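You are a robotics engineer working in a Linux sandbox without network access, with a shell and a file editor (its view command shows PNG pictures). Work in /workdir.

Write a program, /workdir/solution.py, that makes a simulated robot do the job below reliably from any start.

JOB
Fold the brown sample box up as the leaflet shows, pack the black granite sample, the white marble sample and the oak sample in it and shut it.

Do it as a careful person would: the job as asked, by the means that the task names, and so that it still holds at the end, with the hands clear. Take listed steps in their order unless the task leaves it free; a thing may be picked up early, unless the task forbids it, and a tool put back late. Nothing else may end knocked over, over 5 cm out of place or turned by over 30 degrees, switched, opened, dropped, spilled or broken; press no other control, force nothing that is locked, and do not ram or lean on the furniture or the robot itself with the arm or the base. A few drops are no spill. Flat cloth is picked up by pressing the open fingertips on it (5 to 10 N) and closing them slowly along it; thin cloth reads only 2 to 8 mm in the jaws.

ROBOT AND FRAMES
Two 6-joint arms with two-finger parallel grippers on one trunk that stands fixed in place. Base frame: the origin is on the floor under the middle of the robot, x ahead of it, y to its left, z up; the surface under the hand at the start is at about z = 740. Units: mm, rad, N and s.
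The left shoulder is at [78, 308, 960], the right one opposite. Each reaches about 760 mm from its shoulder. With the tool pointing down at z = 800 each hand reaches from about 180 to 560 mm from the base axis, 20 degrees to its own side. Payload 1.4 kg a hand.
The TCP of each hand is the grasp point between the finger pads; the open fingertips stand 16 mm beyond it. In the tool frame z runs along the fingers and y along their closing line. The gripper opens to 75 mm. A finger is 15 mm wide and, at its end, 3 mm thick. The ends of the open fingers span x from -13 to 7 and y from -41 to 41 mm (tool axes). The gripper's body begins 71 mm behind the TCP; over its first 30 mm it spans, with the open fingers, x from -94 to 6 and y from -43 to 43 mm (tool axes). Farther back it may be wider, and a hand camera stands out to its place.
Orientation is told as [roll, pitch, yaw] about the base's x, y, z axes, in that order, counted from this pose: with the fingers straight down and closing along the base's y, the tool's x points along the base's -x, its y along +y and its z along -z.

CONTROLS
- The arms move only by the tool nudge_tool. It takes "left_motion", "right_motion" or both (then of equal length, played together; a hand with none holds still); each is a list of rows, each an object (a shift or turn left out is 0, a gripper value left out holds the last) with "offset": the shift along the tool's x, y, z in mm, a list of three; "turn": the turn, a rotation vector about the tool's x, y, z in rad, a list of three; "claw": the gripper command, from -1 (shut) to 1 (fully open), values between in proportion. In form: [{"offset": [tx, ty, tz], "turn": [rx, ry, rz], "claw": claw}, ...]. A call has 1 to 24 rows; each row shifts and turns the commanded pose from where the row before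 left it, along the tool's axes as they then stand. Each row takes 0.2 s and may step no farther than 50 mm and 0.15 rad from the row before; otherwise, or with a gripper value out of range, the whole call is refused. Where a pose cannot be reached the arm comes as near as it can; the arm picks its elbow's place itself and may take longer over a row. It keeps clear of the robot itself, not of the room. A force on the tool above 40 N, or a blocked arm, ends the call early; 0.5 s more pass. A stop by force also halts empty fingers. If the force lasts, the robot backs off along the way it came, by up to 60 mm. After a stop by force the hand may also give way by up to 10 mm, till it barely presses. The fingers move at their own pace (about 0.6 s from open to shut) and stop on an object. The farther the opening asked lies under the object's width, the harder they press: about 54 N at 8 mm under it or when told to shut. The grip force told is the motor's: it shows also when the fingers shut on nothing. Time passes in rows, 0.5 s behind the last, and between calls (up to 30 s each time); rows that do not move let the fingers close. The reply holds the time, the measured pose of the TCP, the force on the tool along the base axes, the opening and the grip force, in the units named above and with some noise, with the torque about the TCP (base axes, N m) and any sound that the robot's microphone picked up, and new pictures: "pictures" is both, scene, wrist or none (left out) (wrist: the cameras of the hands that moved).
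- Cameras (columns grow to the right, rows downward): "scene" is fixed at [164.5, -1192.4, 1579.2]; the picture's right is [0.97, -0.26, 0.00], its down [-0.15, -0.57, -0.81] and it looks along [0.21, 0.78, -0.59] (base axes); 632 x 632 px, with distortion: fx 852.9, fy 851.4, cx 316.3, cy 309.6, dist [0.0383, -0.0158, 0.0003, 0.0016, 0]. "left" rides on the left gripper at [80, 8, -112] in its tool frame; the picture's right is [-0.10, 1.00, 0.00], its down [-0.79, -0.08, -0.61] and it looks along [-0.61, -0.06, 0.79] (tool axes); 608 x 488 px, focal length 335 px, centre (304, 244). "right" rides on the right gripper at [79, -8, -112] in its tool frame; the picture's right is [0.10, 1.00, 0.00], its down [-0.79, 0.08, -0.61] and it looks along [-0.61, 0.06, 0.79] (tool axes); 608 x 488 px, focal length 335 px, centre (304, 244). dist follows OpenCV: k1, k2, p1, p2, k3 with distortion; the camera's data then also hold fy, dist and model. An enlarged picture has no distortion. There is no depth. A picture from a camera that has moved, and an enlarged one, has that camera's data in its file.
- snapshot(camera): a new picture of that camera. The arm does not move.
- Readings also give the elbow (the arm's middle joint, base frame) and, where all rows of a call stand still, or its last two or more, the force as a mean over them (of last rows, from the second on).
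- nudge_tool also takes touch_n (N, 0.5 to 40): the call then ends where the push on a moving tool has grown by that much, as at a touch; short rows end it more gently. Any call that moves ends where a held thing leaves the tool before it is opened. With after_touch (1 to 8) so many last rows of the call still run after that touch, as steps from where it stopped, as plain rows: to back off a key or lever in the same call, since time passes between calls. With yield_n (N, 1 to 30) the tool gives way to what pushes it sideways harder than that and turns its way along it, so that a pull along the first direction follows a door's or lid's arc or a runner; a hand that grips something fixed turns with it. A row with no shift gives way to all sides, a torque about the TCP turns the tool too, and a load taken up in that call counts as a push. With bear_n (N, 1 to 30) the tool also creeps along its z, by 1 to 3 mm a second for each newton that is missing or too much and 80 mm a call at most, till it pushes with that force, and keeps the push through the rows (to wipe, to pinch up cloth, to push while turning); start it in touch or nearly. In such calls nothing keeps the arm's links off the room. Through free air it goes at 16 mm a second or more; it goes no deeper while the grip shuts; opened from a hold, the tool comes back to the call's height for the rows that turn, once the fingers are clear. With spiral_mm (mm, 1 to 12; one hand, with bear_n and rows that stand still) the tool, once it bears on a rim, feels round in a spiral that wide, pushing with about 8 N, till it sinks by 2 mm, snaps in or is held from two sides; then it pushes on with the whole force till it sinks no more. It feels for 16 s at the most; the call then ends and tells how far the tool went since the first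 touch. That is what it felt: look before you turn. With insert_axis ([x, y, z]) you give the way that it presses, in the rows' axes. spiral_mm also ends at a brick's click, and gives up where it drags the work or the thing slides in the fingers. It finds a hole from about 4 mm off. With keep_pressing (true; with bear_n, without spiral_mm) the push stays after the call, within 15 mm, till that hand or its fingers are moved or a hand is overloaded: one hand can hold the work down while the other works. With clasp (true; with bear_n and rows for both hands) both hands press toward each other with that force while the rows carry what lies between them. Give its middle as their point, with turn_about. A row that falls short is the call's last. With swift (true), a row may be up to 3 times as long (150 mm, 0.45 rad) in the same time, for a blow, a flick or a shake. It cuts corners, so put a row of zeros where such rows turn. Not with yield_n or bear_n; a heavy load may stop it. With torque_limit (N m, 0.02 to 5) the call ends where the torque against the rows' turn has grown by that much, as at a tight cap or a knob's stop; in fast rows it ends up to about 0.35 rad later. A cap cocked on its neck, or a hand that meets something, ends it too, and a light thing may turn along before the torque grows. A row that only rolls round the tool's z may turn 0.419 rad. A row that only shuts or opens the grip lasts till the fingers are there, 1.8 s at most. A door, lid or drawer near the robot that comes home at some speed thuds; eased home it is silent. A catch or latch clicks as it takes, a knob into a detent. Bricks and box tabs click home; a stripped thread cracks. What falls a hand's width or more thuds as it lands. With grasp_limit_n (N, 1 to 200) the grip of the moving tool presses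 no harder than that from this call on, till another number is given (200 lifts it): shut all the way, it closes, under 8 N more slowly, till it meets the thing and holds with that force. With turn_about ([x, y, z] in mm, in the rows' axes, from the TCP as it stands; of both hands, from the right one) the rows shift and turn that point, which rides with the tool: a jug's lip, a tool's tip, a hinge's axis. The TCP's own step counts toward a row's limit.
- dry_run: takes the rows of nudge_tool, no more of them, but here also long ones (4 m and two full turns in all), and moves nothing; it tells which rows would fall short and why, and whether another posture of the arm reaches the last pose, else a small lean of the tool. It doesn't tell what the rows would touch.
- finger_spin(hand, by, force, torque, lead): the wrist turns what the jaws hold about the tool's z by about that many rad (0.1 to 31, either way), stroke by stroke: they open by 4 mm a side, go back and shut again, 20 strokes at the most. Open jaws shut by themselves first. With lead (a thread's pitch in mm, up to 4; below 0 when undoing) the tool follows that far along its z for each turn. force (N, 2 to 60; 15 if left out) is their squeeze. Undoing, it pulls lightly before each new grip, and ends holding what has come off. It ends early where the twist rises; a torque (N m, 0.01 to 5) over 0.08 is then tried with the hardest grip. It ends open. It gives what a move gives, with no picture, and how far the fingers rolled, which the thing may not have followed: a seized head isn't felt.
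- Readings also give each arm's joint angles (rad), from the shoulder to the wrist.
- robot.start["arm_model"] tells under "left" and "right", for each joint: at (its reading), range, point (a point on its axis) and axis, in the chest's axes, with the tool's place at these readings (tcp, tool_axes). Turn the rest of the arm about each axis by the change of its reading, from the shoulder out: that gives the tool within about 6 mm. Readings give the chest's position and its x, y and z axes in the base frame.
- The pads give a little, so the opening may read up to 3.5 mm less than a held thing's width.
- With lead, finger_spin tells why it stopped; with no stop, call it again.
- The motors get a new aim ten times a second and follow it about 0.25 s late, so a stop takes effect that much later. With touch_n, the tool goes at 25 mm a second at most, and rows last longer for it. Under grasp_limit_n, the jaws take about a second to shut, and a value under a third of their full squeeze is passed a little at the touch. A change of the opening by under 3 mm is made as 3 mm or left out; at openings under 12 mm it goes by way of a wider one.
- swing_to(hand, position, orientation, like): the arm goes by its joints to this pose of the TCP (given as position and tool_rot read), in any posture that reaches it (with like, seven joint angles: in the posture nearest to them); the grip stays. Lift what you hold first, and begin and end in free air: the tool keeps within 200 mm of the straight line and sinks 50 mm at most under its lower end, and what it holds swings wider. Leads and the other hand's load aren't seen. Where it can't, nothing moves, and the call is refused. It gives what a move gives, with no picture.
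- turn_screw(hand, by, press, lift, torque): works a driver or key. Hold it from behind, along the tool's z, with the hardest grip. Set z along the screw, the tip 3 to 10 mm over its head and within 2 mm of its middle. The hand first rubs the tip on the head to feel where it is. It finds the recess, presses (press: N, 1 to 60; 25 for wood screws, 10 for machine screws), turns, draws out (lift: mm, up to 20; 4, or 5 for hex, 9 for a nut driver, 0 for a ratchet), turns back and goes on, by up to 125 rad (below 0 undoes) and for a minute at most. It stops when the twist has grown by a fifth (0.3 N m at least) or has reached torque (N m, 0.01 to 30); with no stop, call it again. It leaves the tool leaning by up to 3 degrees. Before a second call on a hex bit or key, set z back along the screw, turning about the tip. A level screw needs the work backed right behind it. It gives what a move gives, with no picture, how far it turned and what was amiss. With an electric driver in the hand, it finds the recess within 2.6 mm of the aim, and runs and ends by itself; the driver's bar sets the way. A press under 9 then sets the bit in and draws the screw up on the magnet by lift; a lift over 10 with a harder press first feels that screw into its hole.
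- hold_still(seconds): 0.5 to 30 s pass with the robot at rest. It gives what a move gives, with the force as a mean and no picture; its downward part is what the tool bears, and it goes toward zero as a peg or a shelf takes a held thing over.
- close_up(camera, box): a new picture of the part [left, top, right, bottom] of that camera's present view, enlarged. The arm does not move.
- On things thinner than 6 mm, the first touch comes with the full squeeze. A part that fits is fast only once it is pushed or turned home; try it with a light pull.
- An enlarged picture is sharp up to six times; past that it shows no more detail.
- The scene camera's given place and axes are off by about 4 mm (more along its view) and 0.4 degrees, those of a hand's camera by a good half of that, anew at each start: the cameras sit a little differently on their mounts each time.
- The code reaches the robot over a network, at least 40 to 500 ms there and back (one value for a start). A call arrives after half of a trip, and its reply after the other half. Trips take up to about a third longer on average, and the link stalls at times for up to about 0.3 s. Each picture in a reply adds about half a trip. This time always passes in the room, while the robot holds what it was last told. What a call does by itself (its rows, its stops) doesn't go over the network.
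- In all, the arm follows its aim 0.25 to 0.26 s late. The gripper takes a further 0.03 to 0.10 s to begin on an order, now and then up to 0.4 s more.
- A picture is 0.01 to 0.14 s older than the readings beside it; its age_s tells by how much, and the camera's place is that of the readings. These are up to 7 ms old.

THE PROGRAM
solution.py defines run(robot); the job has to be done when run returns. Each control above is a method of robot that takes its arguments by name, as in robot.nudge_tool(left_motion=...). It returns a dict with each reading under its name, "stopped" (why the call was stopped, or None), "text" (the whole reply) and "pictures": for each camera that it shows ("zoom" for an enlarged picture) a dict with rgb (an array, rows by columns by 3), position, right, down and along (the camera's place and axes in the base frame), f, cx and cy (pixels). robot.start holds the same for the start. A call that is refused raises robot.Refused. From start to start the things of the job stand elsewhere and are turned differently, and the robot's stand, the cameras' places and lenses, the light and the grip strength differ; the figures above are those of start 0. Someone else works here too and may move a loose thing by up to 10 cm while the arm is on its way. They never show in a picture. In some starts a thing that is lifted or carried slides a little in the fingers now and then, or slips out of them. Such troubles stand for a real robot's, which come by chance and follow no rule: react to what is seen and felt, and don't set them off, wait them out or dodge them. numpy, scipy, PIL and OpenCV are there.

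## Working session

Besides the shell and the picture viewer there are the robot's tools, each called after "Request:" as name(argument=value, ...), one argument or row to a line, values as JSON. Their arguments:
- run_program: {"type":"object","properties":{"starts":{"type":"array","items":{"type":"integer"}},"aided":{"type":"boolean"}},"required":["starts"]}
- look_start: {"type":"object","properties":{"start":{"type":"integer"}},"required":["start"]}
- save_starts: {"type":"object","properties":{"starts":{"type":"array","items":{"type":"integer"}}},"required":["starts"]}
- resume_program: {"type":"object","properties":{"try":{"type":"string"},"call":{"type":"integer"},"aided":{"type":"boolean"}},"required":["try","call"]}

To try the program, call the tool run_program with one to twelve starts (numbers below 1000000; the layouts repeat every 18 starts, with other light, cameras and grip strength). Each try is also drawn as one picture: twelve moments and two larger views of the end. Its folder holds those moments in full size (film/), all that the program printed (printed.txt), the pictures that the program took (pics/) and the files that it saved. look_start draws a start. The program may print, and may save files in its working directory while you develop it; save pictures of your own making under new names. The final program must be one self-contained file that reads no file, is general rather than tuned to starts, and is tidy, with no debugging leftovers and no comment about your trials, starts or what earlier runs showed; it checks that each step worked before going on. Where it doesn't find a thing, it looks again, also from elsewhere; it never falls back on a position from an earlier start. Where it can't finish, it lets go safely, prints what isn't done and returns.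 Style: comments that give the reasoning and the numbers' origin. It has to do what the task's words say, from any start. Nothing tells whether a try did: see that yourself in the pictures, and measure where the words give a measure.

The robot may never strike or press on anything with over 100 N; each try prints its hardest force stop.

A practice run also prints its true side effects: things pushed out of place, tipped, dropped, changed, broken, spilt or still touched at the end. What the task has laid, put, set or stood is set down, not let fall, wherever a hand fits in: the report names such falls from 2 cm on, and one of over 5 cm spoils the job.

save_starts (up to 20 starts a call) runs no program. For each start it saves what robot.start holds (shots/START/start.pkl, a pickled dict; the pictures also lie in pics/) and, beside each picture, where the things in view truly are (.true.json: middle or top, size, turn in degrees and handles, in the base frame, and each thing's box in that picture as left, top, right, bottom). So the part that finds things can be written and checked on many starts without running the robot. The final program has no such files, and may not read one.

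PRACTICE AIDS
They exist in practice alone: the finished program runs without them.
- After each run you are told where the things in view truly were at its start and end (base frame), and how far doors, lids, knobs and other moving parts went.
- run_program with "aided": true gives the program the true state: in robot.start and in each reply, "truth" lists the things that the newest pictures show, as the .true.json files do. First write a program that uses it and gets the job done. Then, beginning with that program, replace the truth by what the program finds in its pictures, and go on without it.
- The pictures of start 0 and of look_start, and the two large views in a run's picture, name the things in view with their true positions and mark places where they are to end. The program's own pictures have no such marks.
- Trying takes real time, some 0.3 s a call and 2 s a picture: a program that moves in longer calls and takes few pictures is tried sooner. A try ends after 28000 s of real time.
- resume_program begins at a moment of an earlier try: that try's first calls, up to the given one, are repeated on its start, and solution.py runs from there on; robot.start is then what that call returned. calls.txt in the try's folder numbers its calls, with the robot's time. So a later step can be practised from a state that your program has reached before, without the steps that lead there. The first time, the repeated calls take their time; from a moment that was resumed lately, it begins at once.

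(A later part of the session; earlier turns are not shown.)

```bash
cd /workdir && cat -n src/m_moves.py
```

```text
     1	
     2	
     3	# ---------------------------------------------------------------- small moves
     4	def withdraw(rig, h, height=75):
     5	    """Straight up, till the fingertips are over the walls; at the end of the arm's reach the tool tips outward."""
     6	    arm = rig.arms[h]
     7	    p, R = arm.true(arm.aim)
     8	    if p[2] < TABLE + height - 5:
     9	        rig.play({h: rig.line(h, [(p + 4 * EZ, R)], step=4) + rig.line(h, [above(arm, p, R, TABLE + height - p[2])], step=15)}, rest=0)
    10	
    11	
    12	def above(arm, p, R, lift):
    13	    Rs = rots(unit(cross(p - arm.base, EZ)), np.arange(0, 40, 2.0)) @ R
    14	    room = arm.ik(p + lift * EZ, Rs)[1]
    15	    return p + lift * EZ, Rs[np.argmax(room >= min(0.04, room.max()))]
    16	
    17	
    18	def reach(rig, goals, blocks):
    19	    """Bring the hands, one after the other, to goals {hand: (tip, R, claw)}."""
    20	    for h, (p, R, claw) in goals.items():
    21	        arm = rig.arms[h]
    22	        q = arm.ik(*above(arm, p, R, 0))[0]
    23	        move_to(rig, h, q, claw, blocks, stay=h != next(iter(goals)))
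    24	        if np.linalg.norm(rig.error(h)) > 6:
    25	            rig.anchor(h)
    26	            rig.play({h: [(q, claw, None)]})
    27	
    28	
    29	def touch(rig, h, p, R):
    30	    """Set the fingertips down on what lies at p. A push given before they are down would swing the soft wrist aside."""
    31	    arm = rig.arms[h]
    32	    rig.play({h: rig.line(h, [(p + 10 * EZ, R), (p + 7 * EZ, R)], step=15)})
    33	    arm.learn()
    34	    rig.play({h: [(arm.ik(p + k * EZ, R)[0], arm.claw, None) for k in (5, 2.5, 0, -2, -4)]})
    35	    return arm.true()
    36	
    37	
    38	def hold_down(rig, h, p, R, force=16):
    39	    arm = rig.arms[h]
    40	    p, R = touch(rig, h, p, R)
    41	    rig.play({h: [(arm.ik(p - 1.2 * f * EZ, R)[0], arm.claw, -f * force * EZ) for f in (0.3, 0.7, 1)]}, rest=0)
    42	
    43	
    44	def clear_of(rig, h, q, blocks):
    45	    if rig.gap(h, q, 75, fixed=False).min() < 25:
    46	        park(rig, other(h), blocks)
    47	
    48	
    49	def drag(rig, goal):
    50	    """Slide the flat blank along with the fingertips on it."""
    51	    box, way = rig.box, np.r_[goal[:2] - rig.box.pose[:2], 0]
    52	
    53	    def pose(t, x, turn, tilt):
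    54	        R = Rz(turn) @ Ry(tilt) @ DOWN
    55	        return box.at(x, -40, CARD + lowest(R)) + t * way, R
    56	    options = pose_grid((-30, 0, 30), range(0, 360, 30), (-20, 0, 20))
    57	    cost, h, option, q = choose(rig, options, lambda *o: [pose(0, *o), pose(1, *o)], lambda x, turn, tilt: 0.2 * abs(x) + 0.5 * abs(tilt), 60)
    58	    arm = rig.arms[h]
    59	    p, R = pose(0, *option)
    60	    clear_of(rig, h, q, box.blocks())
    61	    reach(rig, {h: (p + 70 * EZ, R, claw_of(60))}, box.blocks())
    62	    glance(rig, h, {})
    63	    hold_down(rig, h, p, R, 7)
    64	    p, R = arm.true(arm.aim)
    65	    rig.play({h: rig.line(h, [(p + way - 2 * EZ, R)], step=10, push=7 * (0.3 * unit(way) - EZ))})
    66	    rig.play({h: [(arm.ik(*arm.true())[0], arm.claw, -7 * EZ)]})
    67	    withdraw(rig, h)
    68	    look(rig, Box(goal, box.angles), {}, [h])
    69	
    70	
    71	def carry(rig, goal, walls=(*SIDES, "front")):
    72	    """Take the box by a wall that stands and slide it to the goal. A side wall is set upright on the way."""
    73	    box = rig.box
    74	    walls = [name for name in walls if box.angles[name] > (45 if name in rig.done else 65)]
    75	    if not walls:
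    76	        return drag(rig, goal)
    77	
    78	    def pose(t, angle, wall, v, tilt, flip):
    79	        b = Box(box.pose + t * (goal - box.pose), box.angles | {wall: angle or box.angles[wall]})
    80	        return b.on(wall, 20, v, 3.5 * (wall == "front")), leaning(unit(b.frames[wall][1][:, 2] * [1, 1, 0]), b.angles[wall] - 90, tilt, flip)
    81	    options = [(wall, v, tilt * flip, flip) for wall in walls for v in (-30, 30) for tilt in (-20, 0) for flip in (1, -1)]
    82	    cost, h, option, q = choose(rig, options, lambda *o: [pose(0, None, *o), pose(0.5, 90, *o), pose(1, 90, *o)],
    83	                                lambda wall, v, tilt, flip: 0.3 * abs(tilt) + 8 * ("upright " + wall in rig.done), 45, near=box.blocks())
    84	    arm, wall = rig.arms[h], option[0]
    85	    p, R = pose(0, None, *option)
    86	    clear_of(rig, h, q, box.blocks())
    87	    reach(rig, {h: (p - 55 * R[:, 2], R, claw_of(40))}, box.blocks())
    88	    box = glance(rig, h, {} if rig.clicked else {wall: (45, 90)})
    89	    rig.play({h: rig.line(h, [pose(0, None, *option)], step=15)}, rest=0)
    90	    rig.play({h: [(arm.aim, -1, None)]}, rest=8, grasp_limit_n=10)
    91	    upright = 90 if rig.clicked else 93
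    92	    n = math.ceil(np.linalg.norm((goal - box.pose) * [1, 1, 4]) / 16)
    93	    rig.play({h: rig.line(h, [pose(0, upright, *option)], step=15)
    94	              + [(arm.ik(*pose(t, upright, *option))[0], -1, None) for t in np.linspace(0, 1, n + 1)[1:]]}, rest=max(1, 12 - n))
    95	    rig.play({h: [(arm.aim, claw_of(40), None)]}, grasp_limit_n=200)
    96	    withdraw(rig, h)
    97	    if look(rig, Box(goal, box.angles | dict.fromkeys(rig.loose, 81)), rig.loose, [h]).angles[wall] > 75 - 3 * rig.setbacks:
    98	        rig.done.add("upright " + wall)
    99	
   100	
   101	# ---------------------------------------------------------------- folding
   102	def stroke(rig, name, top, dwell, enough):
   103	    box, panel = rig.box, PANELS[name]
   104	    L = panel.length + (name == "top") * PANELS["inner"].length
   105	    rest = max(0, box.angles[name] + (name == "top") * box.angles["inner"])
   106	    flat = rest < 9
   107	    edge = L * cosd(rest) + 1.5 * sind(rest)
   108	    inside = min(68 - edge, (16, 16, 22, 22)[rig.setbacks % 4] if flat else 35)
   109	    wide = min(inside + edge + (7 if flat else 14), 75)
   110	    lean0 = 2.7 if flat else 2
   111	
   112	    def crease():
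   113	        o, Rp = box.folded(dict.fromkeys(lineage(name), 0)).frames[name]
   114	        return o, Rp[:, 0], Rp[:, 1]
   115	
   116	    def pose(v, lean, tilt, flip):
   117	        R = leaning(e, lean, tilt, flip)
   118	        return o + v * along - inside * e + flip * R[:, 1] * wide / 2 + (1.5 + 6.4 * abs(R[2, 0])) * EZ, R
   119	    o, e, along = crease()
   120	    cost, h, (v, tilt, flip, end), q = choose(
   121	        rig, pose_grid((-15, 0, 15), range(-25, 26, 5), (1, -1), (-44, -39, -34)),
   122	        lambda v, tilt, flip, end: [pose(v, lean, tilt, flip) for lean in (lean0, end)],
   123	        lambda v, tilt, flip, end: 0.1 * abs(v) + 0.9 * abs(tilt) + 2 * (44 + end), wide, box.blocks([name, *lineage(name)]), press=20)
   124	    arm = rig.arms[h]
   125	
   126	    def row(lean, width, claw, press, share=1.0, pull=0.0, deep=0.0):
   127	        R = rv(cross(EZ, e) * math.radians(lean)) @ R0
   128	        half = flip * R[:, 1] * width / 2
   129	        return arm.ik(heel + half - deep * EZ, R)[0], claw_of(claw), np.r_[-press * EZ - pull * e, cross(half, share * press * EZ)]
   130	    p, R = pose(v, lean0, tilt, flip)
   131	    clear_of(rig, h, q, box.blocks())
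   132	    reach(rig, {h: (p + 72 * EZ, R, claw_of(wide))}, box.blocks())
   133	    box = glance(rig, h, {name: (0, 36 if name == "top" else min(111, 3 * rest + 60))})
   134	    o, e, along = crease()
   135	    p, R0 = touch(rig, h, *pose(v, lean0, tilt, flip))
   136	    heel = p - flip * R0[:, 1] * arm.width / 2
   137	    if flat:
   138	        rig.play({h: [row(0, arm.width, 0 if t == 1 else wide, 20 * t, 0.5, deep=1.2 * t) for t in (0.3, 0.7, 1)]}, rest=8,
   139	                 grasp_limit_n=(12, 9, 12, 9, 15)[rig.setbacks % 5])
   140	    else:
   141	        rig.play({h: [row(0, w, 0, 15 * t, deep=1.2 * t) for w, t in zip(np.linspace(wide, inside + edge, 4), (0.3, 0.7, 1, 1))]}, rest=6, grasp_limit_n=7)
   142	    p, R0 = arm.true()
   143	    heel, w = p - flip * R0[:, 1] * arm.width / 2, arm.width
   144	    d, turn = max(0, w - edge) if rest < 50 else (o - heel) @ e, end - lean0
   145	    slope = math.degrees(math.atan2(L * sind(rest), w))
   146	
   147	    def width_at(lean):
   148	        return (d * cosd(slope - lean) + math.sqrt(max(0, L * L - (d * sind(slope - lean)) ** 2))) * cosd(slope) + w - d - edge
   149	    last = max(5, d * cosd(end) + L * cosd(top + end) + 2 if top + end <= 90 else (d * sind(top) + 3) / sind(top + end))
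   150	    if rest >= 50:
   151	        rig.play({h: [row(lean, x, last, 17, 1, 1) for lean, x in zip(np.linspace(0, turn, 9), np.linspace(w, last, 9))]})
   152	    elif w > edge - 6:
   153	        rig.play({h: [row(lean, width_at(lean), last, 20 if flat else 17, 1, 0 if flat else 3.5) for lean in np.linspace(0, turn, 10)]},
   154	                 rest=3)
   155	    else:
   156	        turn = 0
   157	    if turn and last + 7 < arm.width < L - 8 and not flat:
   158	        rig.play({h: [row(turn, x, last, f) for x, f in zip(np.linspace(arm.width, last, 5), (3, 7, 11, 15, 15))]}, grasp_limit_n=15)
   159	    doubled = turn and arm.width < L - 8 and not flat
   160	    if doubled:
   161	        rig.call("hold_still", seconds=dwell)
   162	    rig.play({h: [row(turn, x, x, 10) for x in np.linspace(arm.width, wide, 4)[1:]] + [row(lean, wide, wide, 4) for lean in np.linspace(turn, 0, 4)[1:]]},
   163	             rest=0, grasp_limit_n=200)
   164	    withdraw(rig, h)
   165	    box = look(rig, box.folded({name: min(85, 2 * rest + 15)}), rig.loose, [h])
   166	    if box.angles[name] > enough - (6 + 2 * rig.setbacks) * (doubled and rest > 36):
   167	        rig.done.add(name)
   168	
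   169	
   170	def fold_ear(rig, name):
   171	    box, panel, top = rig.box, PANELS[name], 158
   172	    side, start = panel.parent, box.angles[name]
   173	    v = -6 * np.sign(box.frames[name][1][2, 1])
   174	
   175	    def sweep(first, last, n):
   176	        return [box.folded({name: a}) for a in np.linspace(first, last, n)]
   177	
   178	    def out(b):
   179	        return panel.length - np.interp(b.angles[name], [0, 60], [7, 17])
   180	    few = sweep(start, top, 5)
   181	    way, tilt = rig.rng.uniform(0, 2 * math.pi, 500), rig.rng.uniform(0, 30, 500)
   182	    tools = rots(np.c_[np.cos(way), np.sin(way), 0 * way], tilt) @ rots(EZ, rig.rng.uniform(0, 360, 500)) @ DOWN
   183	    # The slanted edge of the fingers overhangs by 41 degrees, so it must not be what pushes.
   184	    slanted = np.maximum(0, -(tools[:, :, 0] @ A([b.frames[name][1][:, 2] for b in few]).T).min(1) - 0.25)
   185	    cost, h, k, (ph, Rh) = stance(rig, A([box.on(name, out(box), v, -25) + 45 * EZ] + [b.on(name, out(b), v, -8) for b in few]),
   186	                                  tools[:, None], 0.7 * tilt + 150 * slanted,
   187	                                  patch(box, "front", (-10, 30, 70), (-40, 0, 40)) if "back" in name else patch(box, "lid", (10, 60, 110), (-45, 0, 45)),
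   188	                                  box.blocks([name, side]), box.blocks() + few[-1].blocks())
   189	    arm, R = rig.arms[h], tools[k]
   190	
   191	    def behind():
   192	        return against(box, name, out(box), v, R) - 12 * unit(box.frames[name][1][:, 2] * [1, 1, 0])
   193	    reach(rig, {other(h): (ph + 70 * EZ, Rh, claw_of(60)), h: (behind() + 50 * EZ, R, -1)}, box.blocks())
   194	    box = glance(rig, h, {side: (45, 90), name: (0, 120)})
   195	    hold_down(rig, other(h), ph, Rh, 10)
   196	    rig.done.discard("upright " + side)
   197	    rig.play({h: rig.line(h, [(behind(), R)], step=15) + [(arm.ik(against(b, name, out(b), v, R), R)[0], -1, 0.6 * b.frames[name][1][:, 2])
   198	                                                          for b in sweep(start, top, math.ceil((top - start) / 11) + 1)]}, rest=12)
   199	    rig.play({h: [(arm.ik(against(b, name, out(b), v, R), R)[0], -1, None) for b in sweep(top, 65, 5)]}, rest=0)
   200	    withdraw(rig, h)
   201	    withdraw(rig, other(h))
   202	    if look(rig, box.folded({name: 85, side: 76}), rig.loose, HANDS).angles[name] > (75 if "front" in name else 68) - rig.setbacks:
   203	        rig.done.add(name)
   204	
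   205	
   206	# Folds of the front wall, its top and the inner wall; the jaws' opening; the tool's outward lean; its push along y and z.
   207	ROLL = A([(0, 4, 0, 0, 38, -1, 0), (2, 22, 4, 0, 38, -.5, 1), (12, 33, 8, 0, 38, -.7, 1), (30, 33, 8, 40, 38, -1, .7), (50, 33, 8, 56, 38, -1, 0),
   208	          (70, 33, 8, 56, 38, -1, -.3), (88, 34, 8, 56, 38, -1, -.6), (89, 52, 12, 56, 32, -.7, -1.5), (88, 60, 30, 52, 20, 0, -2.5),
   209	          (88, 55, 62, 44, 10, .3, -2.5), (88, 55, 85, 36, 4, .5, -2.5), (88, 55, 97, 29, 0, .5, -2)], float)
   210	PINCH = -60, 26, 0
   211	PALM = A([-88, 0, -87.0])
   212	
   213	
   214	def roll_path(box):
   215	    """Rows of y and z of the leading fingertip, 12 mm from the inner wall's edge, followed by the last columns of ROLL."""
   216	    least = [0, 17 + 1.1 * box.angles["top"], 8 + 1.1 * box.angles["inner"]]
   217	    path = [(188, 5, 0, 38, 0, 0)]
   218	    for row in ROLL:
   219	        folds = np.maximum(row[:3], np.minimum(least, 62) * (10 < row[0] and row[2] < 40))
   220	        path.append((*Box([0, 0, 0], dict(zip(("front", "top", "inner"), folds))).on("inner", 34)[1:] + [0, 1 - TABLE], *row[3:]))
   221	    return A(path)
   222	
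   223	
   224	def roll_front(rig):
   225	    box = rig.box
   226	    path = roll_path(box)
   227	
   228	    def pose(y, z, width, lean, x, tilt, twist, flip):
   229	        R = leaning(box.R[:, 1], lean, tilt * flip, flip) @ Rz(twist * lean / 38)
   230	        return box.at(x * flip, y, z) + flip * R[:, 1] * width / 2, R
   231	    options = pose_grid((-50, 0, 50), (-20, -10, 0, 10, 20), (-20, 0, 20), (1, -1))
   232	    table = [[pose(*k[:4], *o) for k in path[[0, 5, 7, 9, 11]]] + [pose(56, 20, 28, 0, *PINCH, o[3])] for o in options]
   233	    ps, Rs = A([[p for p, R in row] for row in table]), A([[R for p, R in row] for row in table])
   234	    cost, h, k, (ph, Rh) = stance(rig, ps, Rs, np.abs(options) @ [0.03, 0.4, 0.3, 0], patch(box, "base", (-66, -50), (-30, 0, 30)),
   235	                                  [], box.blocks(["front", "top", "inner"]), 55)
   236	    option, flip = options[k], options[k, 3]
   237	    arm = rig.arms[h]
   238	    first, R = pose(*path[0, :4], *option)
   239	    reach(rig, {other(h): (ph + 70 * EZ, Rh, claw_of(60)), h: (first + 65 * EZ, R, -1)}, box.blocks())
   240	    box = glance(rig, h, {"front": (0, 90), "top": (0, 90), "inner": (0, 90)} | dict.fromkeys(SIDES, (45, 90)))
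   241	    rig.done -= {"upright " + side for side in SIDES}
   242	    Y = box.R[:, 1]
   243	    hold_down(rig, other(h), ph, Rh)
   244	    first, R = pose(*path[0, :4], *option)
   245	    rig.play({h: rig.line(h, [(first + 25 * EZ + 8 * Y, R), (first + 2 * EZ + 4 * Y, R)], step=15)})
   246	    arm.learn()
   247	
   248	    def height():
   249	        return arm.tip()[2] - TABLE
   250	    path = np.vstack([np.linspace(a, b, 4)[1:] for a, b in zip(path[:-1], path[1:])])
   251	    rig.play({h: [(arm.ik(*pose(*k[:4], *option))[0], claw_of(k[2]), box.R @ [0, *k[4:]]) for k in path]}, rest=0)
   252	    for f in (7, 11, 15, 19, 22):
   253	        z = height()
   254	        if z < 27:
   255	            break
   256	        y = np.interp(z, [25, 35, 45], [56, 48, 41])
   257	        rig.play({h: [(arm.ik(*pose(y, z + dz, 92 - y, 0, *option))[0], claw_of(92 - y), t * f * (-EZ + max(3, 48 - z) / 60 * Y))
   258	                      for dz, t in [(8, 0)] * (5 if z > 35 else 0) + [(0, 0.3), (-3, 0.7), (-6, 1)]]}, rest=3)
   259	    if height() > 32:
   260	        raise Failed("the inner wall rests on an ear")
   261	    turn = np.linspace((max(19, height()), *option), (20, *PINCH, flip), 7)
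   262	    slide = box.R[:, 0] * flip * max(-2, (PINCH[0] - option[0]) / 30)
   263	    rig.play({h: [(arm.ik(*pose(56, z, 28, 0, *o))[0], claw_of(30), slide if z > 11 else None)
   264	                  for z, *o in [*turn, (15, *turn[-1, 1:]), (11, *turn[-1, 1:])]]})
   265	    low, R = height(), pose(0, 0, 0, 0, *PINCH, flip)[1]
   266	
   267	    def press(f, y, width, rest, **kw):
   268	        F = -f * (EZ + 0.1 * Y)
   269	        push = np.r_[F, cross(R @ PALM, F)] if f else None
   270	        p = pose(y, low, 0, 0, *PINCH, flip)[0]
   271	        rig.play({h: [(arm.ik(p + (F / 12 if f else 3 * EZ) * k, R)[0], claw_of(width), push) for k in (0.9, 1)]}, rest=rest, **kw)
   272	    press(14, 70, 28, 1)
   273	    press(24, 70, 28, 1)
   274	    press(24, 70, 37, 10)
   275	    for attempt in range(6):
   276	        press(0, 70 if attempt == 0 else 78, arm.width, 1)
   277	        press(0, 78, 0, 5, grasp_limit_n=25)
   278	        press(14, 78, 0, 1)
   279	        press(24, 78, 0, 1)
   280	        if not rig.clicked:
   281	            press(24, 78, 9.4, 6, grasp_limit_n=200)
   282	        if not rig.clicked:
   283	            press(24, 78, 22, 6)
   284	        if rig.clicked:
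   285	            break
   286	    rig.play({h: [(arm.aim, claw_of(34), arm.push)] * 3 + [(arm.aim, claw_of(34), None)]}, grasp_limit_n=200)
   287	    withdraw(rig, h, 120)
   288	    withdraw(rig, other(h))
   289	    if rig.clicked:
   290	        look(rig, box.folded(LATCHED), {}, HANDS)
   291	    else:
   292	        look(rig, box, rig.loose, HANDS)
   293	
   294	
   295	def behind_lid(b, lean, tilt, flip, back=22):
   296	    """Shut fingers on the lid's outer face, or hooked under its edge while it overhangs more than they lean."""
   297	    Y = b.R[:, 1]
   298	    R = leaning(-Y, np.interp(b.angles["back"] + b.angles["lid"], [50, 110], [38, lean]), tilt, flip)
   299	    corner = b.on("lid", PANELS["lid"].length, 0, -CARD / 2)
   300	    hooked = corner + min(22, (corner[2] - TABLE - 6) / -R[2, 2]) * R[:, 2] + 6 * unit(-Y + (Y @ R[:, 2]) * R[:, 2])
   301	    flat = b.on("lid", PANELS["lid"].length - back, 0, -CARD / 2 - 2)
   302	    return (flat if back > 22 or (hooked - flat) @ b.frames["lid"][1][:, 2] > 0 else hooked), R
   303	
   304	
   305	def raise_lid(rig):
   306	    box = rig.box
   307	    Y = box.R[:, 1]
   308	    turns = ((0, 62), (0, 95), (25, 70), (55, 50))
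   309	
   310	    def grip(back, flap, tilt, flip):
   311	        return box.folded({"back": back, "lid": 0, "flap": flap}).on("flap", 14), leaning(Y, back + flap - 90, tilt, flip)
   312	
   313	    def lift(back, tilt, flip):
   314	        return behind_lid(box.folded({"back": back, "lid": np.interp(back, [10, 90], [0, 20])}), 20, -tilt, -flip)
   315	    options = [(tilt, flip) for tilt in (-20, -10, 0, 10, 20) for flip in (1, -1)]
   316	    table = [[grip(*turn, *o) for turn in turns] + [lift(11, *o), lift(90, *o)] for o in options]
   317	    ps, Rs = A([[p for p, R in row] for row in table]), A([[R for p, R in row] for row in table])
   318	    cost, h, k, (ph, Rh) = stance(rig, ps, Rs, 0.5 * np.abs(options)[:, 0], patch(box, "base", (0, 20, 40), (-30, 0, 30)), [], box.blocks(["flap"]), 40)
   319	    option = options[k]
   320	    arm = rig.arms[h]
   321	    p, R = grip(*turns[0], *option)
   322	    reach(rig, {other(h): (ph + 70 * EZ, Rh, claw_of(60)), h: (p - 22 * Y + 60 * EZ, R, claw_of(50))}, box.blocks())
   323	    box = glance(rig, h, {"back": (0, 60), "lid": (0, 27), "flap": (24, 75)})
   324	    hold_down(rig, other(h), ph, Rh, 10)
   325	    p, R = grip(*turns[0], *option)
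   326	    rig.play({h: rig.line(h, [(p - 22 * Y + 4 * EZ, R)], step=15)}, rest=0)
   327	    rig.play({h: rig.line(h, [(p, R)], step=3, claw=-1)}, rest=4, grasp_limit_n=10)
   328	    rig.play({h: rig.line(h, [grip(*turns[1], *option)], step=15)}, rest=8)
   329	    rig.play({h: rig.line(h, [grip(*turn, *option) for turn in turns[2:]], step=15)}, rest=8)
   330	    rig.play({h: rig.line(h, [grip(20, 50, *option)], step=25)}, rest=0)
   331	    rig.play({h: [(arm.aim, claw_of(45), None)]}, grasp_limit_n=200)
   332	    p, R = arm.true(arm.aim)
   333	    p1, R1 = lift(11, *option)
   334	    rig.play({h: rig.line(h, [(p - 40 * R[:, 2], R)], step=20)}, rest=0)
   335	    rig.go(h, p1 - 70 * Y + 40 * EZ, R1, step=25, claw=-1, rest=0)
   336	    rig.play({h: rig.line(h, [(p1 - 40 * Y, R1), (p1, R1)], step=12)
   337	              + [(arm.ik(*lift(back, *option))[0], -1, None) for back in np.linspace(16, 90, 13)]}, rest=15)
   338	    rig.play({h: [(arm.ik(*lift(back, *option))[0], -1, None) for back in (84, 71, 58, 46, 33)]}, rest=0)
   339	    p, R = arm.true(arm.aim)
   340	    rig.go(h, p - 45 * Y + 10 * EZ, R, step=25, rest=0)
   341	    withdraw(rig, other(h))
   342	    box = look(rig, box.folded({"back": 36, "lid": 10, "flap": 45}), rig.loose, [other(h)])
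   343	    if box.angles["back"] > 20:
   344	        rig.done.add("back wall")
   345	
   346	
   347	# How far the lid is still open (degrees) and how far its flap is folded, while the left hand tucks it in.
   348	TUCK = A([(19, 45), (21, 70), (23, 100), (17, 105)], float)
   349	
   350	
   351	def shut_lid(rig):
   352	    box = rig.box
   353	    Y, lid = box.R[:, 1], np.clip(box.angles["lid"], 15, 50)
   354	    turns = [*np.linspace((box.angles["back"] - 8, box.angles["lid"]), (92, lid), 8), *np.linspace((92, lid), (90, 90 - TUCK[0, 0]), 12)[1:]]
   355	
   356	    def on_lid(back, lid, *option):
   357	        return behind_lid(box.folded({"back": back, "lid": lid}), 30, *option, np.interp(back + lid, [100, 125], [22, 58]))
   358	
   359	    def on_flap(rise, flap, tilt, flip):
   360	        R = leaning(Y, 18, tilt, flip)
   361	        edge = box.folded({"back": 90, "lid": 90 - rise, "flap": flap}).on("flap", PANELS["flap"].length, 0, -CARD / 2)
   362	        return edge + 14 * R[:, 2] + 42 * flip * R[:, 1], R
   363	    options = [(tilt, flip) for tilt in (-20, -10, 0, 10, 20) for flip in (1, -1)]
   364	    cost, h, option, q = choose(rig, options, lambda *o: [on_lid(*turn, *o) for turn in [*turns[::6], (90, 90)]],
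   365	                                lambda tilt, flip: 0.3 * abs(tilt), 0, hands=["right"])
   366	    cost, g, tuck, q = choose(rig, options, lambda *o: [on_flap(*k, *o) for k in TUCK], lambda tilt, flip: 0.5 * abs(tilt), 75, hands=["left"])
   367	    arm, mate = rig.arms[h], rig.arms[g]
   368	    (p, R), (pf, Rf) = on_lid(*turns[0], *option), on_flap(*TUCK[0], *tuck)
   369	    reach(rig, {g: (pf + 25 * Y + 15 * EZ, Rf, 1), h: (p - 40 * Y + 20 * EZ, R, -1)}, box.blocks())
   370	    box = glance(rig, g, {"back": (30, 93), "lid": (0, 105), "flap": (24, 105)})
   371	    rig.play({h: rig.line(h, [(p, R)], step=15) + [(arm.ik(*on_lid(*turn, *option))[0], -1, None) for turn in turns]})
   372	    if rig.error(h)[2] > 12:
   373	        raise Failed("the lid doesn't come down")
   374	    arm.learn()
   375	    rig.go(g, on_flap(*TUCK[0], *tuck)[0] + 10 * Y, Rf)
   376	    mate.learn()
   377	
   378	    def together(first, last, n, push):
   379	        way = np.linspace(first, last, n + 1)[1:]
   380	        rig.play({g: [(mate.ik(*on_flap(*k, *tuck))[0], 1, -push * Y) for k in way],
   381	                  h: [(arm.ik(*on_lid(90, 90 - k[0], *option))[0], -1, 1.5 * Y - EZ) for k in way]})
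   382	    push = 2.0
   383	    together(TUCK[0], TUCK[1], 5, push)
   384	    together(TUCK[1], TUCK[2], 6, push)
   385	    for attempt in range(4):
   386	        lack = rig.error(g) @ Y
   387	        if lack < 2:
   388	            break
   389	        push += min(0.15 * lack, 1.5)
   390	        together(TUCK[2], TUCK[2], 2, push)
   391	    together(TUCK[2], TUCK[3], 5, push)
   392	    for press in (3, 6, 9, 12):
   393	        rig.play({h: [(arm.ik(*on_lid(90, 76 + press / 3, *option))[0], -1, 2 * Y - press * EZ)]}, rest=2)
   394	        if arm.tip()[2] < on_lid(90, 80, *option)[0][2]:
   395	            break
   396	    p, R = mate.true()
   397	    rig.play({g: rig.line(g, [(p - 40 * R[:, 2] + 4 * Y, R)], step=6) + [(mate.ik(p - 45 * R[:, 2] + 30 * Y, R)[0], 1, None)],
   398	              h: [(arm.ik(*on_lid(90, lid, *option))[0], -1, 2 * Y - 2 * EZ) for lid in np.linspace(82, 91, 8)]})
   399	    for press in (3, 4, 5.5, 7, 9):
   400	        if rig.error(h)[2] > 0:
   401	            rig.play({h: [(arm.aim, -1, 2 * Y - press * EZ)]}, rest=2)
   402	    rig.call("hold_still", seconds=12)
   403	    p, R = arm.true(arm.aim)
   404	    rig.play({h: rig.line(h, [(p + 30 * EZ, R)], step=5) + [(arm.ik(*on_lid(90, lid, *option))[0], -1, None) for lid in range(65, -1, -13)]})
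   405	    rig.go(h, *on_lid(50, 20, *option), step=25)
   406	    box = look(rig, box.folded({"back": 88, "lid": 90, "flap": 90}), rig.loose, [g])
   407	    if box.angles["back"] > 78 and box.angles["back"] + box.angles["lid"] > 175:
   408	        rig.done.add("lid")
```

```bash
cd /workdir && cat src/x_dev.py dev/lg.py dev/ed.py dev/sum.py; ls runs | tail -30; ls dev
```

```text
# ---------------------------------------------------------------- dev helpers
import pickle, time, traceback, glob, os
np.set_printoptions(precision=1, suppress=True, linewidth=200)
TRUE_NAME = {n: n.replace("far", "left").replace("near", "right") for n in PANELS}
TRUE_NAME.update({"front": "front wall", "top": "wall top", "inner": "inner wall", "back": "back wall", "flap": "lid flap", "far wing": "left lid wing", "near wing": "right lid wing"})
ABBR = {n: "".join(w[0] for w in n.split()) if " " in n else n for n in PANELS}
class Dev: chunk = 0; calls = 0; truth = {}; t = 0; delta = np.zeros(3); assist = False; looks = 0; stop = None; shown = {}; fresh = set(); rig = None; watch = ()
def log(*a):
    with open("log.txt", "a") as f: print(*a, file=f)
def true_pose():
    b = Dev.truth.get("brown sample box")
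    return None if b is None else A([*b["centre"][:2], b["yaw"] % 360 - 180])
def true_angles(fresh=True): return {n: Dev.truth[t]["now"] for n, t in TRUE_NAME.items() if t in (Dev.fresh if fresh else Dev.truth)}
def brief(d, lim=1.5): return " ".join("%s%.0f" % (ABBR[k], v) for k, v in d.items() if abs(v) > lim)
def take_truth(r):
    if r.get("truth"):
        T = {t["name"].replace("brown sample box ", ""): t for t in r["truth"]}
        Dev.truth.update(T); Dev.fresh = set(T)
_call = Rig.call
def call(self, name, **kw):
    n = len(kw.get("left_motion") or kw.get("right_motion") or ())
    if name == "nudge_tool" and Dev.chunk and n > Dev.chunk:
        for i in range(0, n, Dev.chunk):
            r = call(self, name, **{k: v[i:i + Dev.chunk] if "motion" in k else v for k, v in kw.items()})
            if r["stopped"]: break
        return r
    Dev.calls += 1
    r = _call(self, name, **kw)
    take_truth(r); Dev.t = r.get("t", Dev.t)
    if name == "dry_run":
        if "short" in r["text"]: log("   ! dry", r["text"][:150])
    elif name not in ("snapshot", "close_up"):
        s = "     %d t%.0f %s" % (Dev.calls, Dev.t, "" if name == "nudge_tool" else name[:5])
        for h, arm in self.arms.items():
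            if self.box is not None and (h + "_motion" in kw or name == "hold_still" and arm.push is not None):
                p, R = arm.true(); b = self.box
                s += " %s(%.0f,%.0f,%.1f) e(%.0f,%.0f,%.0f) w%.1f g%.0f F%.0f" % (h[0], *(p - b.o) @ b.R, *self.error(h) @ b.R, arm.width, arm.grip, arm.force[2])
        now = true_angles()
        s += " " + brief({k: v for k, v in now.items() if abs(v - Dev.shown.get(k, 0)) > 1}, -1)
        Dev.shown.update({k: v for k, v in now.items() if abs(v - Dev.shown.get(k, 0)) > 1})
        if self.box is not None and "brown sample box" in Dev.fresh:
            d = true_pose() + Dev.delta - self.box.pose
            if np.abs(d).max() > 3 or Dev.truth["brown sample box"]["tilt"]: s += " box(%.0f,%.0f,%.0f)^%d" % (*(d @ self.box.R)[:2], d[2], Dev.truth["brown sample box"]["tilt"])
        extra = [l[:110] for l in r["text"].split("\n") if not l.startswith(("t:", "left_", "right_", "chest", "left joints", "right joints", "stops so far"))]
        log(s, *["SLIP" if "left the tool" in l else "! " + l for l in extra])
    return r
Rig.call = call
def dump(views):
    return [dict(h=v.arm.name, png=cv2.imencode('.png', v.rgb)[1], f=v.f, centre=v.centre, q=v.q, width=v.width, mate_q=v.mate_q, mate_width=v.mate_width) for v in views]
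VIEWS = []
_vinit = View.__init__
def vinit(self, rig, h): _vinit(self, rig, h); VIEWS.append(self); self.truth = true_angles(), true_pose() if "brown sample box" in Dev.fresh else None
View.__init__ = vinit
def keep(kind, rig, views, **kw):
    Dev.looks += 1
    ang = {k: v for view in views for k, v in view.truth[0].items()}
    pose = ([v.truth[1] + Dev.delta for v in views if v.truth[1] is not None] or [None])[-1]
    pickle.dump(dict(kind=kind, views=dump(views), cal={h: (a.cal, a.cast) for h, a in rig.arms.items()}, angles=ang, pose=pose, things=Dev.truth, **kw), open("v%04d_%s.pkl" % (Dev.calls, kind), "wb"))
    return ang, pose
def wrap(name):
    def deco(f):
        old = globals()[name]
        globals()[name] = lambda *a, **k: f(old, *a, **k)
    return deco
@wrap("look")
def _(old, rig, expected, loose, hands=(), *a, **k):
    n, t = len(VIEWS), time.process_time()
    box = old(rig, expected, loose, hands, *a, **k)
    views = VIEWS[n:]; del VIEWS[n:]
    ang, pose = keep("look", rig, views, expected=(expected.pose, expected.angles), loose=loose, got=(box.pose, box.angles))
    err = {k: box.angles[k] - v for k, v in ang.items()}
    log("  look", Dev.calls, "".join(v.arm.name[0] for v in views), [round(outline_share(v, box), 2).item() for v in views], box.pose, brief({k: box.angles[k] for k in loose}, -1),
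        "| err", None if pose is None else box.pose - pose, brief(err, 2.5), "cpu%.1f" % (time.process_time() - t))
    if Dev.assist:
        bad = pose is not None and np.abs((box.pose - pose) * [1, 1, 3]).max() > 8
        rig.box = Box(pose if bad else box.pose, box.angles | {k: v for k, v in ang.items() if abs(err[k]) > 3})
    return rig.box
@wrap("glance")
def _(old, rig, h, *a):
    n, before = len(VIEWS), rig.box
    try: return old(rig, h, *a)
    finally:
        view = VIEWS[n]; del VIEWS[n:]
        keep("glance", rig, [view], expected=(before.pose, before.angles))
        log("    glance", h[0], rig.box.pose - before.pose, round(outline_share(view, rig.box), 2))
@wrap("find_sample")
def _(old, views, kind, *a, **k):
    pose = old(views, kind, *a, **k)
    t = [t for n, t in Dev.truth.items() if n.startswith(kind)]
    if len(views) < 4: keep("sample", Dev.rig, views, sample=kind, args=a, kw=k)
    log("  sample", kind, pose, t and (t[0]["centre"], t[0]["yaw"] % 180))
    return pose
@wrap("calibrate")
def _(old, rig, views, box, rough):
    box, fitting = old(rig, views, box, rough)
    if true_pose() is not None: Dev.delta = box.pose - true_pose()
    log("  cal", len(views), "".join(v.arm.name[0] for v in fitting), box.pose, Dev.delta)
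    return box, fitting
@wrap("stance")
def _(old, *a, **k):
    r = old(*a, **k); log("    stance", r[1], round(r[0])); return r
@wrap("choose")
def _(old, *a, **k):
    r = old(*a, **k); log("    choose", r[1], round(r[0]), r[2]); return r
@wrap("site")
def _(old, rig, box, job, later, *a):
    r = old(rig, box, job, later, *a); log("  site", box.pose, r, [round(j(rig, p[None])[0]) for p in (box.pose, r) for j in [job]], [round(j(rig, r[None])[0]) for j in later]); return r
class Stop(BaseException): pass
@wrap("do_step")
def _(old, rig, steps, *a):
    VIEWS.clear()
    d = {k: v for k, v in rig.__dict__.items() if k not in ("robot", "arms", "box")}
    pickle.dump((d, (rig.box.pose, rig.box.angles), {h: a.__dict__ for h, a in rig.arms.items()}, (Dev.calls, Dev.delta, Dev.truth)), open("c%04d.pkl" % Dev.calls, "wb"))
    log("STEP", steps[0][0], "call", Dev.calls, "t%.0f" % Dev.t, "setbacks %d" % rig.setbacks * bool(rig.setbacks))
    if Dev.stop and Dev.stop(steps[0][0]): raise Stop
    try: return old(rig, steps, *a)
    except (Failed, Moved) as e: log("  FAILED", repr(e), [f.name for f in traceback.extract_tb(e.__traceback__) if f.name[0] not in "_<"]); raise
def load(robot, path):
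    d, box, arms, (Dev.calls, Dev.delta, Dev.truth) = pickle.load(open(path, "rb"))
    rig = Rig.__new__(Rig); rig.__dict__.update(d); rig.arms = {}
    for h, a in arms.items():
        rig.arms[h] = Arm.__new__(Arm); rig.arms[h].__dict__.update(a)
    rig.robot, rig.box, rig.loose = robot, Box(*box), {}
    rig.__dict__.setdefault("setbacks", 0)
    if not hasattr(rig, "done"):
        a = rig.box.angles
        rig.done = {n for n in (*SIDES, *EARS, *WINGS) if a[n] > 60} | {n for n in ("top", "flap") if a[n] > 9} | {k + " sample" for k in rig.packed}
        rig.done |= {"upright " + n for n in SIDES if a[n] > 79}
        rig.done |= {"back wall"} if a["back"] > 20 else set()
    return rig
def dev_run(robot, checkpoints=()):
    t = time.time(); take_truth(robot.start)
    try:
        if robot.start.get("t", 1) > 0:
            path = min(("/workdir/runs/%s/c%04d.pkl" % c for c in checkpoints), key=lambda p: mismatch(robot, p))
            Dev.rig = rig = load(robot, path)
        else:
            Dev.rig = rig = Rig(robot)
            try: survey(rig)
            finally: keep("survey", rig, VIEWS)
        work(rig)
        finish(rig)
        log("DONE"); print("DONE")
    except Stop: print("stopped")
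    except Exception as e:
        log(traceback.format_exc()); print("ERROR", repr(e))
    log("END real %.0f sim %.0f cpu %.0f" % (time.time() - t, Dev.t, time.process_time()))
def mismatch(robot, path):
    arms = pickle.load(open(path, "rb"))[2]
    for h, pic in robot.start.get("pictures", {}).items():
        if h in arms:
            a = Arm.__new__(Arm); a.__dict__.update(arms[h]); p, R = a.fk(a.q)
            return np.linalg.norm(p + R @ a.cam_p - pic["position"])
    return sum(np.abs(A(robot.start[h + "_joint angles"])[JOINTS] - arms[h]["q"]).sum() for h in HANDS)
import sys,re,glob
# usage: lg.py runglob stepregex [lines-regex] [max]
def blocks(f):
    out=[]
    for l in open(f):
        if l.startswith('STEP') or not out: out.append([])
        out[-1].append(l.rstrip())
    return out
if __name__=='__main__':
    n=0
    for f in sorted(glob.glob('/workdir/runs/%s/log.txt'%sys.argv[1])):
        for b in blocks(f):
            if re.search(sys.argv[2],b[0]):
                print('##',f.split('/')[-2],b[0][5:])
                for l in b[1:]:
                    if len(sys.argv)<4 or re.search(sys.argv[3],l): print(re.sub(r'\s+',' ',re.sub(r' t\d+ ',' ',l)).strip()[:190])
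def sub(f,a,b,n=1):
    f='/workdir/src/'+[g for g in __import__('os').listdir('/workdir/src') if g.startswith(f+'_')][0]
    s=open(f).read(); assert a in s,(f,a[:60]); open(f,'w').write(s.replace(a,b,n))
def cut(f,a,b,new):
    """replace from a up to (not incl.) b; b None = end of the def/class starting at a"""
    import re
    f='/workdir/src/'+[g for g in __import__('os').listdir('/workdir/src') if g.startswith(f+'_')][0]
    s=open(f).read(); i=s.index(a)
    if b is None:
        m=re.search(r'\n\n\n',s[i:]); j=i+m.start()+1 if m else len(s)
    else: j=s.index(b,i)
    open(f,'w').write(s[:i]+new+s[j:])
import sys,re,glob,itertools
sys.path.insert(0,'/workdir/dev'); from lg import blocks
for f in sorted(glob.glob('/workdir/runs/%s/log.txt'%sys.argv[1])):
    out=[]
    for b in blocks(f):
        m=re.match(r'STEP (.*) call (\d+)',b[0]); t='\n'.join(b)
        if not m: out.append(('survey','s'*(t.count(' cal ')//2))); continue
        ab=''.join(w[0] for w in m[1].split()) if ' ' in m[1] else m[1]
        s=re.search(r'site \[(.*?)\] \[(.*?)\]',t); moved=s and s[1].split()!=s[2].split()
        out.append((ab,('c' if moved else '.')+('M' if 'Moved' in t else 'F'+m[2] if 'FAILED' in t else '')))
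    print(f.split('start')[1].split('/')[0],' '.join(k+''.join(x[1] for x in g) for k,g in itertools.groupby(out,lambda o:o[0])))
065_start34
065_start35
066_start32
067_start18
067_start21
067_start23
067_start26
067_start27
068_start19
068_start21
068_start27
068_start28
068_start34
068_start35
069_start19
070_start19
071_start19
072_start19
073_start36
073_start38
073_start41
073_start42
073_start43
073_start44
073_start45
073_start47
073_start48
073_start49
073_start50
073_start53
a.png
an1.py
an2.py
an3.py
b.png
body.pkl
c1.py
cal.pkl
e.py
e1.py
e_pry.py
e_survey.py
ed.py
f1.py
g1.py
g2.py
g3.py
g4.py
gl.py
guard_pairs.pkl
k1.py
k2.py
k3.py
lg.py
lib.py
lib0.py
map2.py
p1.py
p2.py
pnp.py
r2.py
rect.png
rect.py
rolls.py
s1.py
s2.py
s3.py
s4.py
scenes0.png
scenes1.png
scenes2.png
show.py
sm.sh
smoke.py
strokes.py
sum.py
t1.py
t2.py
t3.py
t4.py
t5.py
t6.py
trk.py
trk.sh
trk2.py
```

```bash
cd /workdir && python3 dev/sum.py '073*' && python3 dev/lg.py '073_start50' 'upright far|front wall' | head -60
```

```text
36 surveys fs..... ns... fbec. nbe. ffe. nfe. uns. top. ufsc fwc....c...... nw..... flap.. bwc. bs. ws. os. lid.
38 surveys fs... nsc... fbe. nbe.F193. ffe. nfe. uns. top. ufsc fw...... nw... flap. bwc. bs. ws. os. lid.
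41 surveys fs.... nsc... fbec. nbe. ffe. nfe. uns. top. ufsc. fw.F330 unsc. fwc...c... nw.c... flap. bw. bs. ws. os. lid.
42 surveys fs... ns.... fbec. nbe. ffe. nfe. uns. top. ufsc fw. unsc.c fwc. unsc
43 surveys fs.... nsc... fbec. nbe.F213.F236.F258.F280.F302.F326
44 surveys fs.... nsc..F172... fbe. nbe.F258.F284.F295c.F331c.F369.F389
45 surveys fs.... nsc... fbe. nbe. ffe. nfe. uns. top. ufsc fw....c. nwc..... flap. bwc. bs. ws. os. lid.
47 surveys fs... ns... fbec. nbe. ffe. nfe. uns. topc. fw.F291..... nw..c. flap. bw. bs.M. ws. os. lid.
48 surveys fs... ns... fbec. nbe. ffe. nfe. uns. top. ufsc fw.F286...c. nwc... flap. bw. bs. ws. os. lid.
49 surveys fs... ns... fbec. nbe.F198. ffe. nfe. uns. top. ufsc fw.... nw... flap. bwc. bs. ws. os. lid..
50 surveys fscc...c. ns... fbe. nbe. ffe. nfe. uns. topc. ufs.c.cF382cF411cF440cF469
53 surveys fsc.c... nscc... fbec. nbe. ffe. nfe. uns. top. ufsc fw.... nwc... flap. bw. bs. ws. os.F552. lid.
## 073_start50 upright far side call 338 t588
choose right 738 ('far side', -30, 0, -1)
340 r(112,-36,68.0) e(-5,-6,-4) w39.8 g0 F0 box(-2,-3,-1)^0
341 swing box(-2,-3,-1)^0
342 r(117,-33,72.3) e(1,-3,0) w39.8 g0 F-1 box(-2,-3,-1)^0
glance r [-0.9 -1.3 -0.1] 0.92
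344 r(124,-29,3.0) e(20,0,17) w39.8 g1 F9 back2 fs37 fbe78 box(1,-1,-0)^8
345 r(126,-29,1.8) e(22,1,16) w29.2 g10 F10 back1 fs22 fbe75 box(7,-1,-0)^4
346 r(76,-33,19.4) e(-15,-4,-2) w11.3 g8 F6 fs68 box(-29,-2,-0)^0
347 r(87,-32,19.4) e(-4,-3,-2) w40.2 g0 F2 fs61 box(-29,-2,-0)^0
348 r(94,-30,73.4) e(3,-1,-2) w40.2 g0 F-4 box(-29,-2,-0)^0
351 r(49,-29,150.4) e(-1,0,-2) w74.9 g0 F-1 box(-29,-2,-0)^0
look 352 rr [0.95, 0.95] [ 348.1 -118.1 13.2] fs62 | err [ 2.9 2.3 -0.2] ffe5 fbe8 nfe3 cpu0.5
## 073_start50 upright far side call 352 t612 setbacks 1
site [ 348.1 -118.1 13.2] [368.1 -98.1 10.7] [58, 1] [0, 3, 0]
choose right 12 ('near side', 30, 0, 1)
354 r(-107,-31,74.3) e(-2,-1,-1) w40.2 g0 F-0
glance r [-2.7 -0.2 0. ] 0.85
356 r(-101,-31,19.2) e(-6,-1,-2) w40.2 g0 F3
357 r(-96,-30,20.0) e(-0,-0,-1) w2.7 g14 F3 ns80
358 r(-63,-11,21.2) e(2,0,-0) w2.7 g14 F1 ns92 box(28,14,-3)^0
359 r(-65,-11,21.2) e(-0,0,-0) w39.8 g0 F2 ns82 box(27,13,-3)^0
360 r(-62,-10,75.1) e(4,1,0) w39.8 g0 F-3 box(27,13,-3)^0
363 r(-44,4,194.0) e(-2,1,0) w74.5 g0 F-3 box(27,13,-3)^0
366 r(-91,11,213.2) e(1,-1,-1) w74.5 g0 F2 box(27,13,-3)^0
look 367 rrr [0.87, 0.96, 0.93] [369.6 -95.8 10.7] ns80 | err [0.4 3.7 0.3] ffe5 fbe8 nfe3 cpu2.0
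## 073_start50 upright far side call 367 t636 setbacks 1
choose right 1484 ('far side', -30, -20, 1)
369 r(124,-46,61.6) e(-1,3,-3) w39.8 g0 F0 box(-1,-4,-0)^0
glance r [ 3.3 -3.4 -0.4] 0.95
371 r(122,-37,4.1) e(49,-2,47) w38.6 g0 F19 fs14 box(-39,3,0)^4
372 r(137,-37,-1.0) e(64,-2,42) w0.0 g43 F15 fs40 box(-39,3,0)^0
373 r(87,-29,19.8) e(-1,-4,-2) w0.0 g43 F-2 fs44 box(-58,1,0)^0
374 r(88,-29,19.9) e(-0,-3,-2) w40.2 g0 F-2 box(-67,1,0)^0
375 r(90,-27,73.5) e(2,-2,-1) w40.2 g0 F-4 box(-67,1,0)^0
378 r(33,-42,144.2) e(-1,-2,-1) w74.9 g0 F-0 box(-67,1,0)^0
381 r(-18,-29,215.0) e(0,-1,-1) w74.9 g0 F1 box(-67,1,0)^0
look 382 rrr [0.91, 0.99, 0.9] [ 309. -107.1 10.5] fs44 | err [1.8 3.3 0.1] ffe5 fbe8 nfe3 cpu2.3
## 073_start50 upright far side call 382 t662 setbacks 2
site [ 309. -107.1 10.5] [369. -87.1 10.5] [165, 1] [0, 6, 0]
choose left 398 ('near side', 30, -20, 1)
384 r(-90,-261,160.2) e(-1,1,0) w74.9 g0 F1 box(-2,-3,-0)^0
! dry left hand would fall short: row 19 (row 19: the arm would meet the robot's body; short by 21.0 mm and 0.052 rad; no clear posture reaches the last pos
! dry left hand would fall short: row 20 (row 20: the arm would meet the robot's body; short by 18.0 mm and 0.052 rad; no clear posture reaches the last pos
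! dry left hand would fall short: row 19 (row 19: the arm would meet the robot's body; short by 26.0 mm and 0.07 rad; no clear posture reaches the last pose
! dry left hand would fall short: row 20 (row 20: the arm would meet the robot's body; short by 19.0 mm and 0.052 rad; no clear posture reaches the last pos
! dry left hand would fall short: row 19 (row 19: the arm would meet the robot's body; short by 17.0 mm and 0.035 rad; no clear posture reaches the last pos
! dry left hand would fall short: row 20 (row 20: the arm would meet the robot's body; short by 19.0 mm and 0.07 rad; no clear posture reaches the last pose
! dry left hand would fall short: row 20 (row 20: the arm would meet the robot's body; short by 15.0 mm and 0.052 rad; no clear posture reaches the last pos
! dry left hand would fall short: row 20 (row 20: the arm would meet the robot's body; short by 17.0 mm and 0.035 rad; no clear posture reaches the last pos
! dry left hand would fall short: row 20 (row 20: the arm would meet the robot's body; short by 24.0 mm and 0.052 rad; no clear posture reaches the last pos
! dry left hand would fall short: row 20 (row 20: the arm would meet the robot's body; short by 25.0 mm and 0.052 rad; no clear posture reaches the last pos
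! dry left hand would fall short: row 19 (row 19: the arm would meet the robot's body; short by 22.0 mm and 0.052 rad; no clear posture reaches the last pos
! dry left hand would fall short: row 20 (row 20: the arm would meet the robot's body; short by 16.0 mm and 0.035 rad; no clear posture reaches the last pos
! dry left hand would fall short: row 9, 10, 11, 12, 13, 14, 21, 22 (row 9: the arm would meet the robot's body; short by 10.0 mm and 0.052 rad; no clear po
FAILED Failed('no free way for the left arm') ['do_step', 'carry', 'reach', 'move_to', 'travel']
401 r(-31,-91,160.1) e(1,-3,-5) w74.9 g0 F-0 box(-2,-3,-0)^0
404 r(11,-48,109.7) e(-3,-2,-2) w74.9 g0 F1 box(-2,-3,-0)^0
407 r(1,-54,212.8) e(1,-3,1) w74.9 g0 F-3 box(-2,-3,-0)^0
410 r(27,12,128.8) e(-1,1,0) w74.9 g0 F-0 box(-2,-3,-0)^0
```

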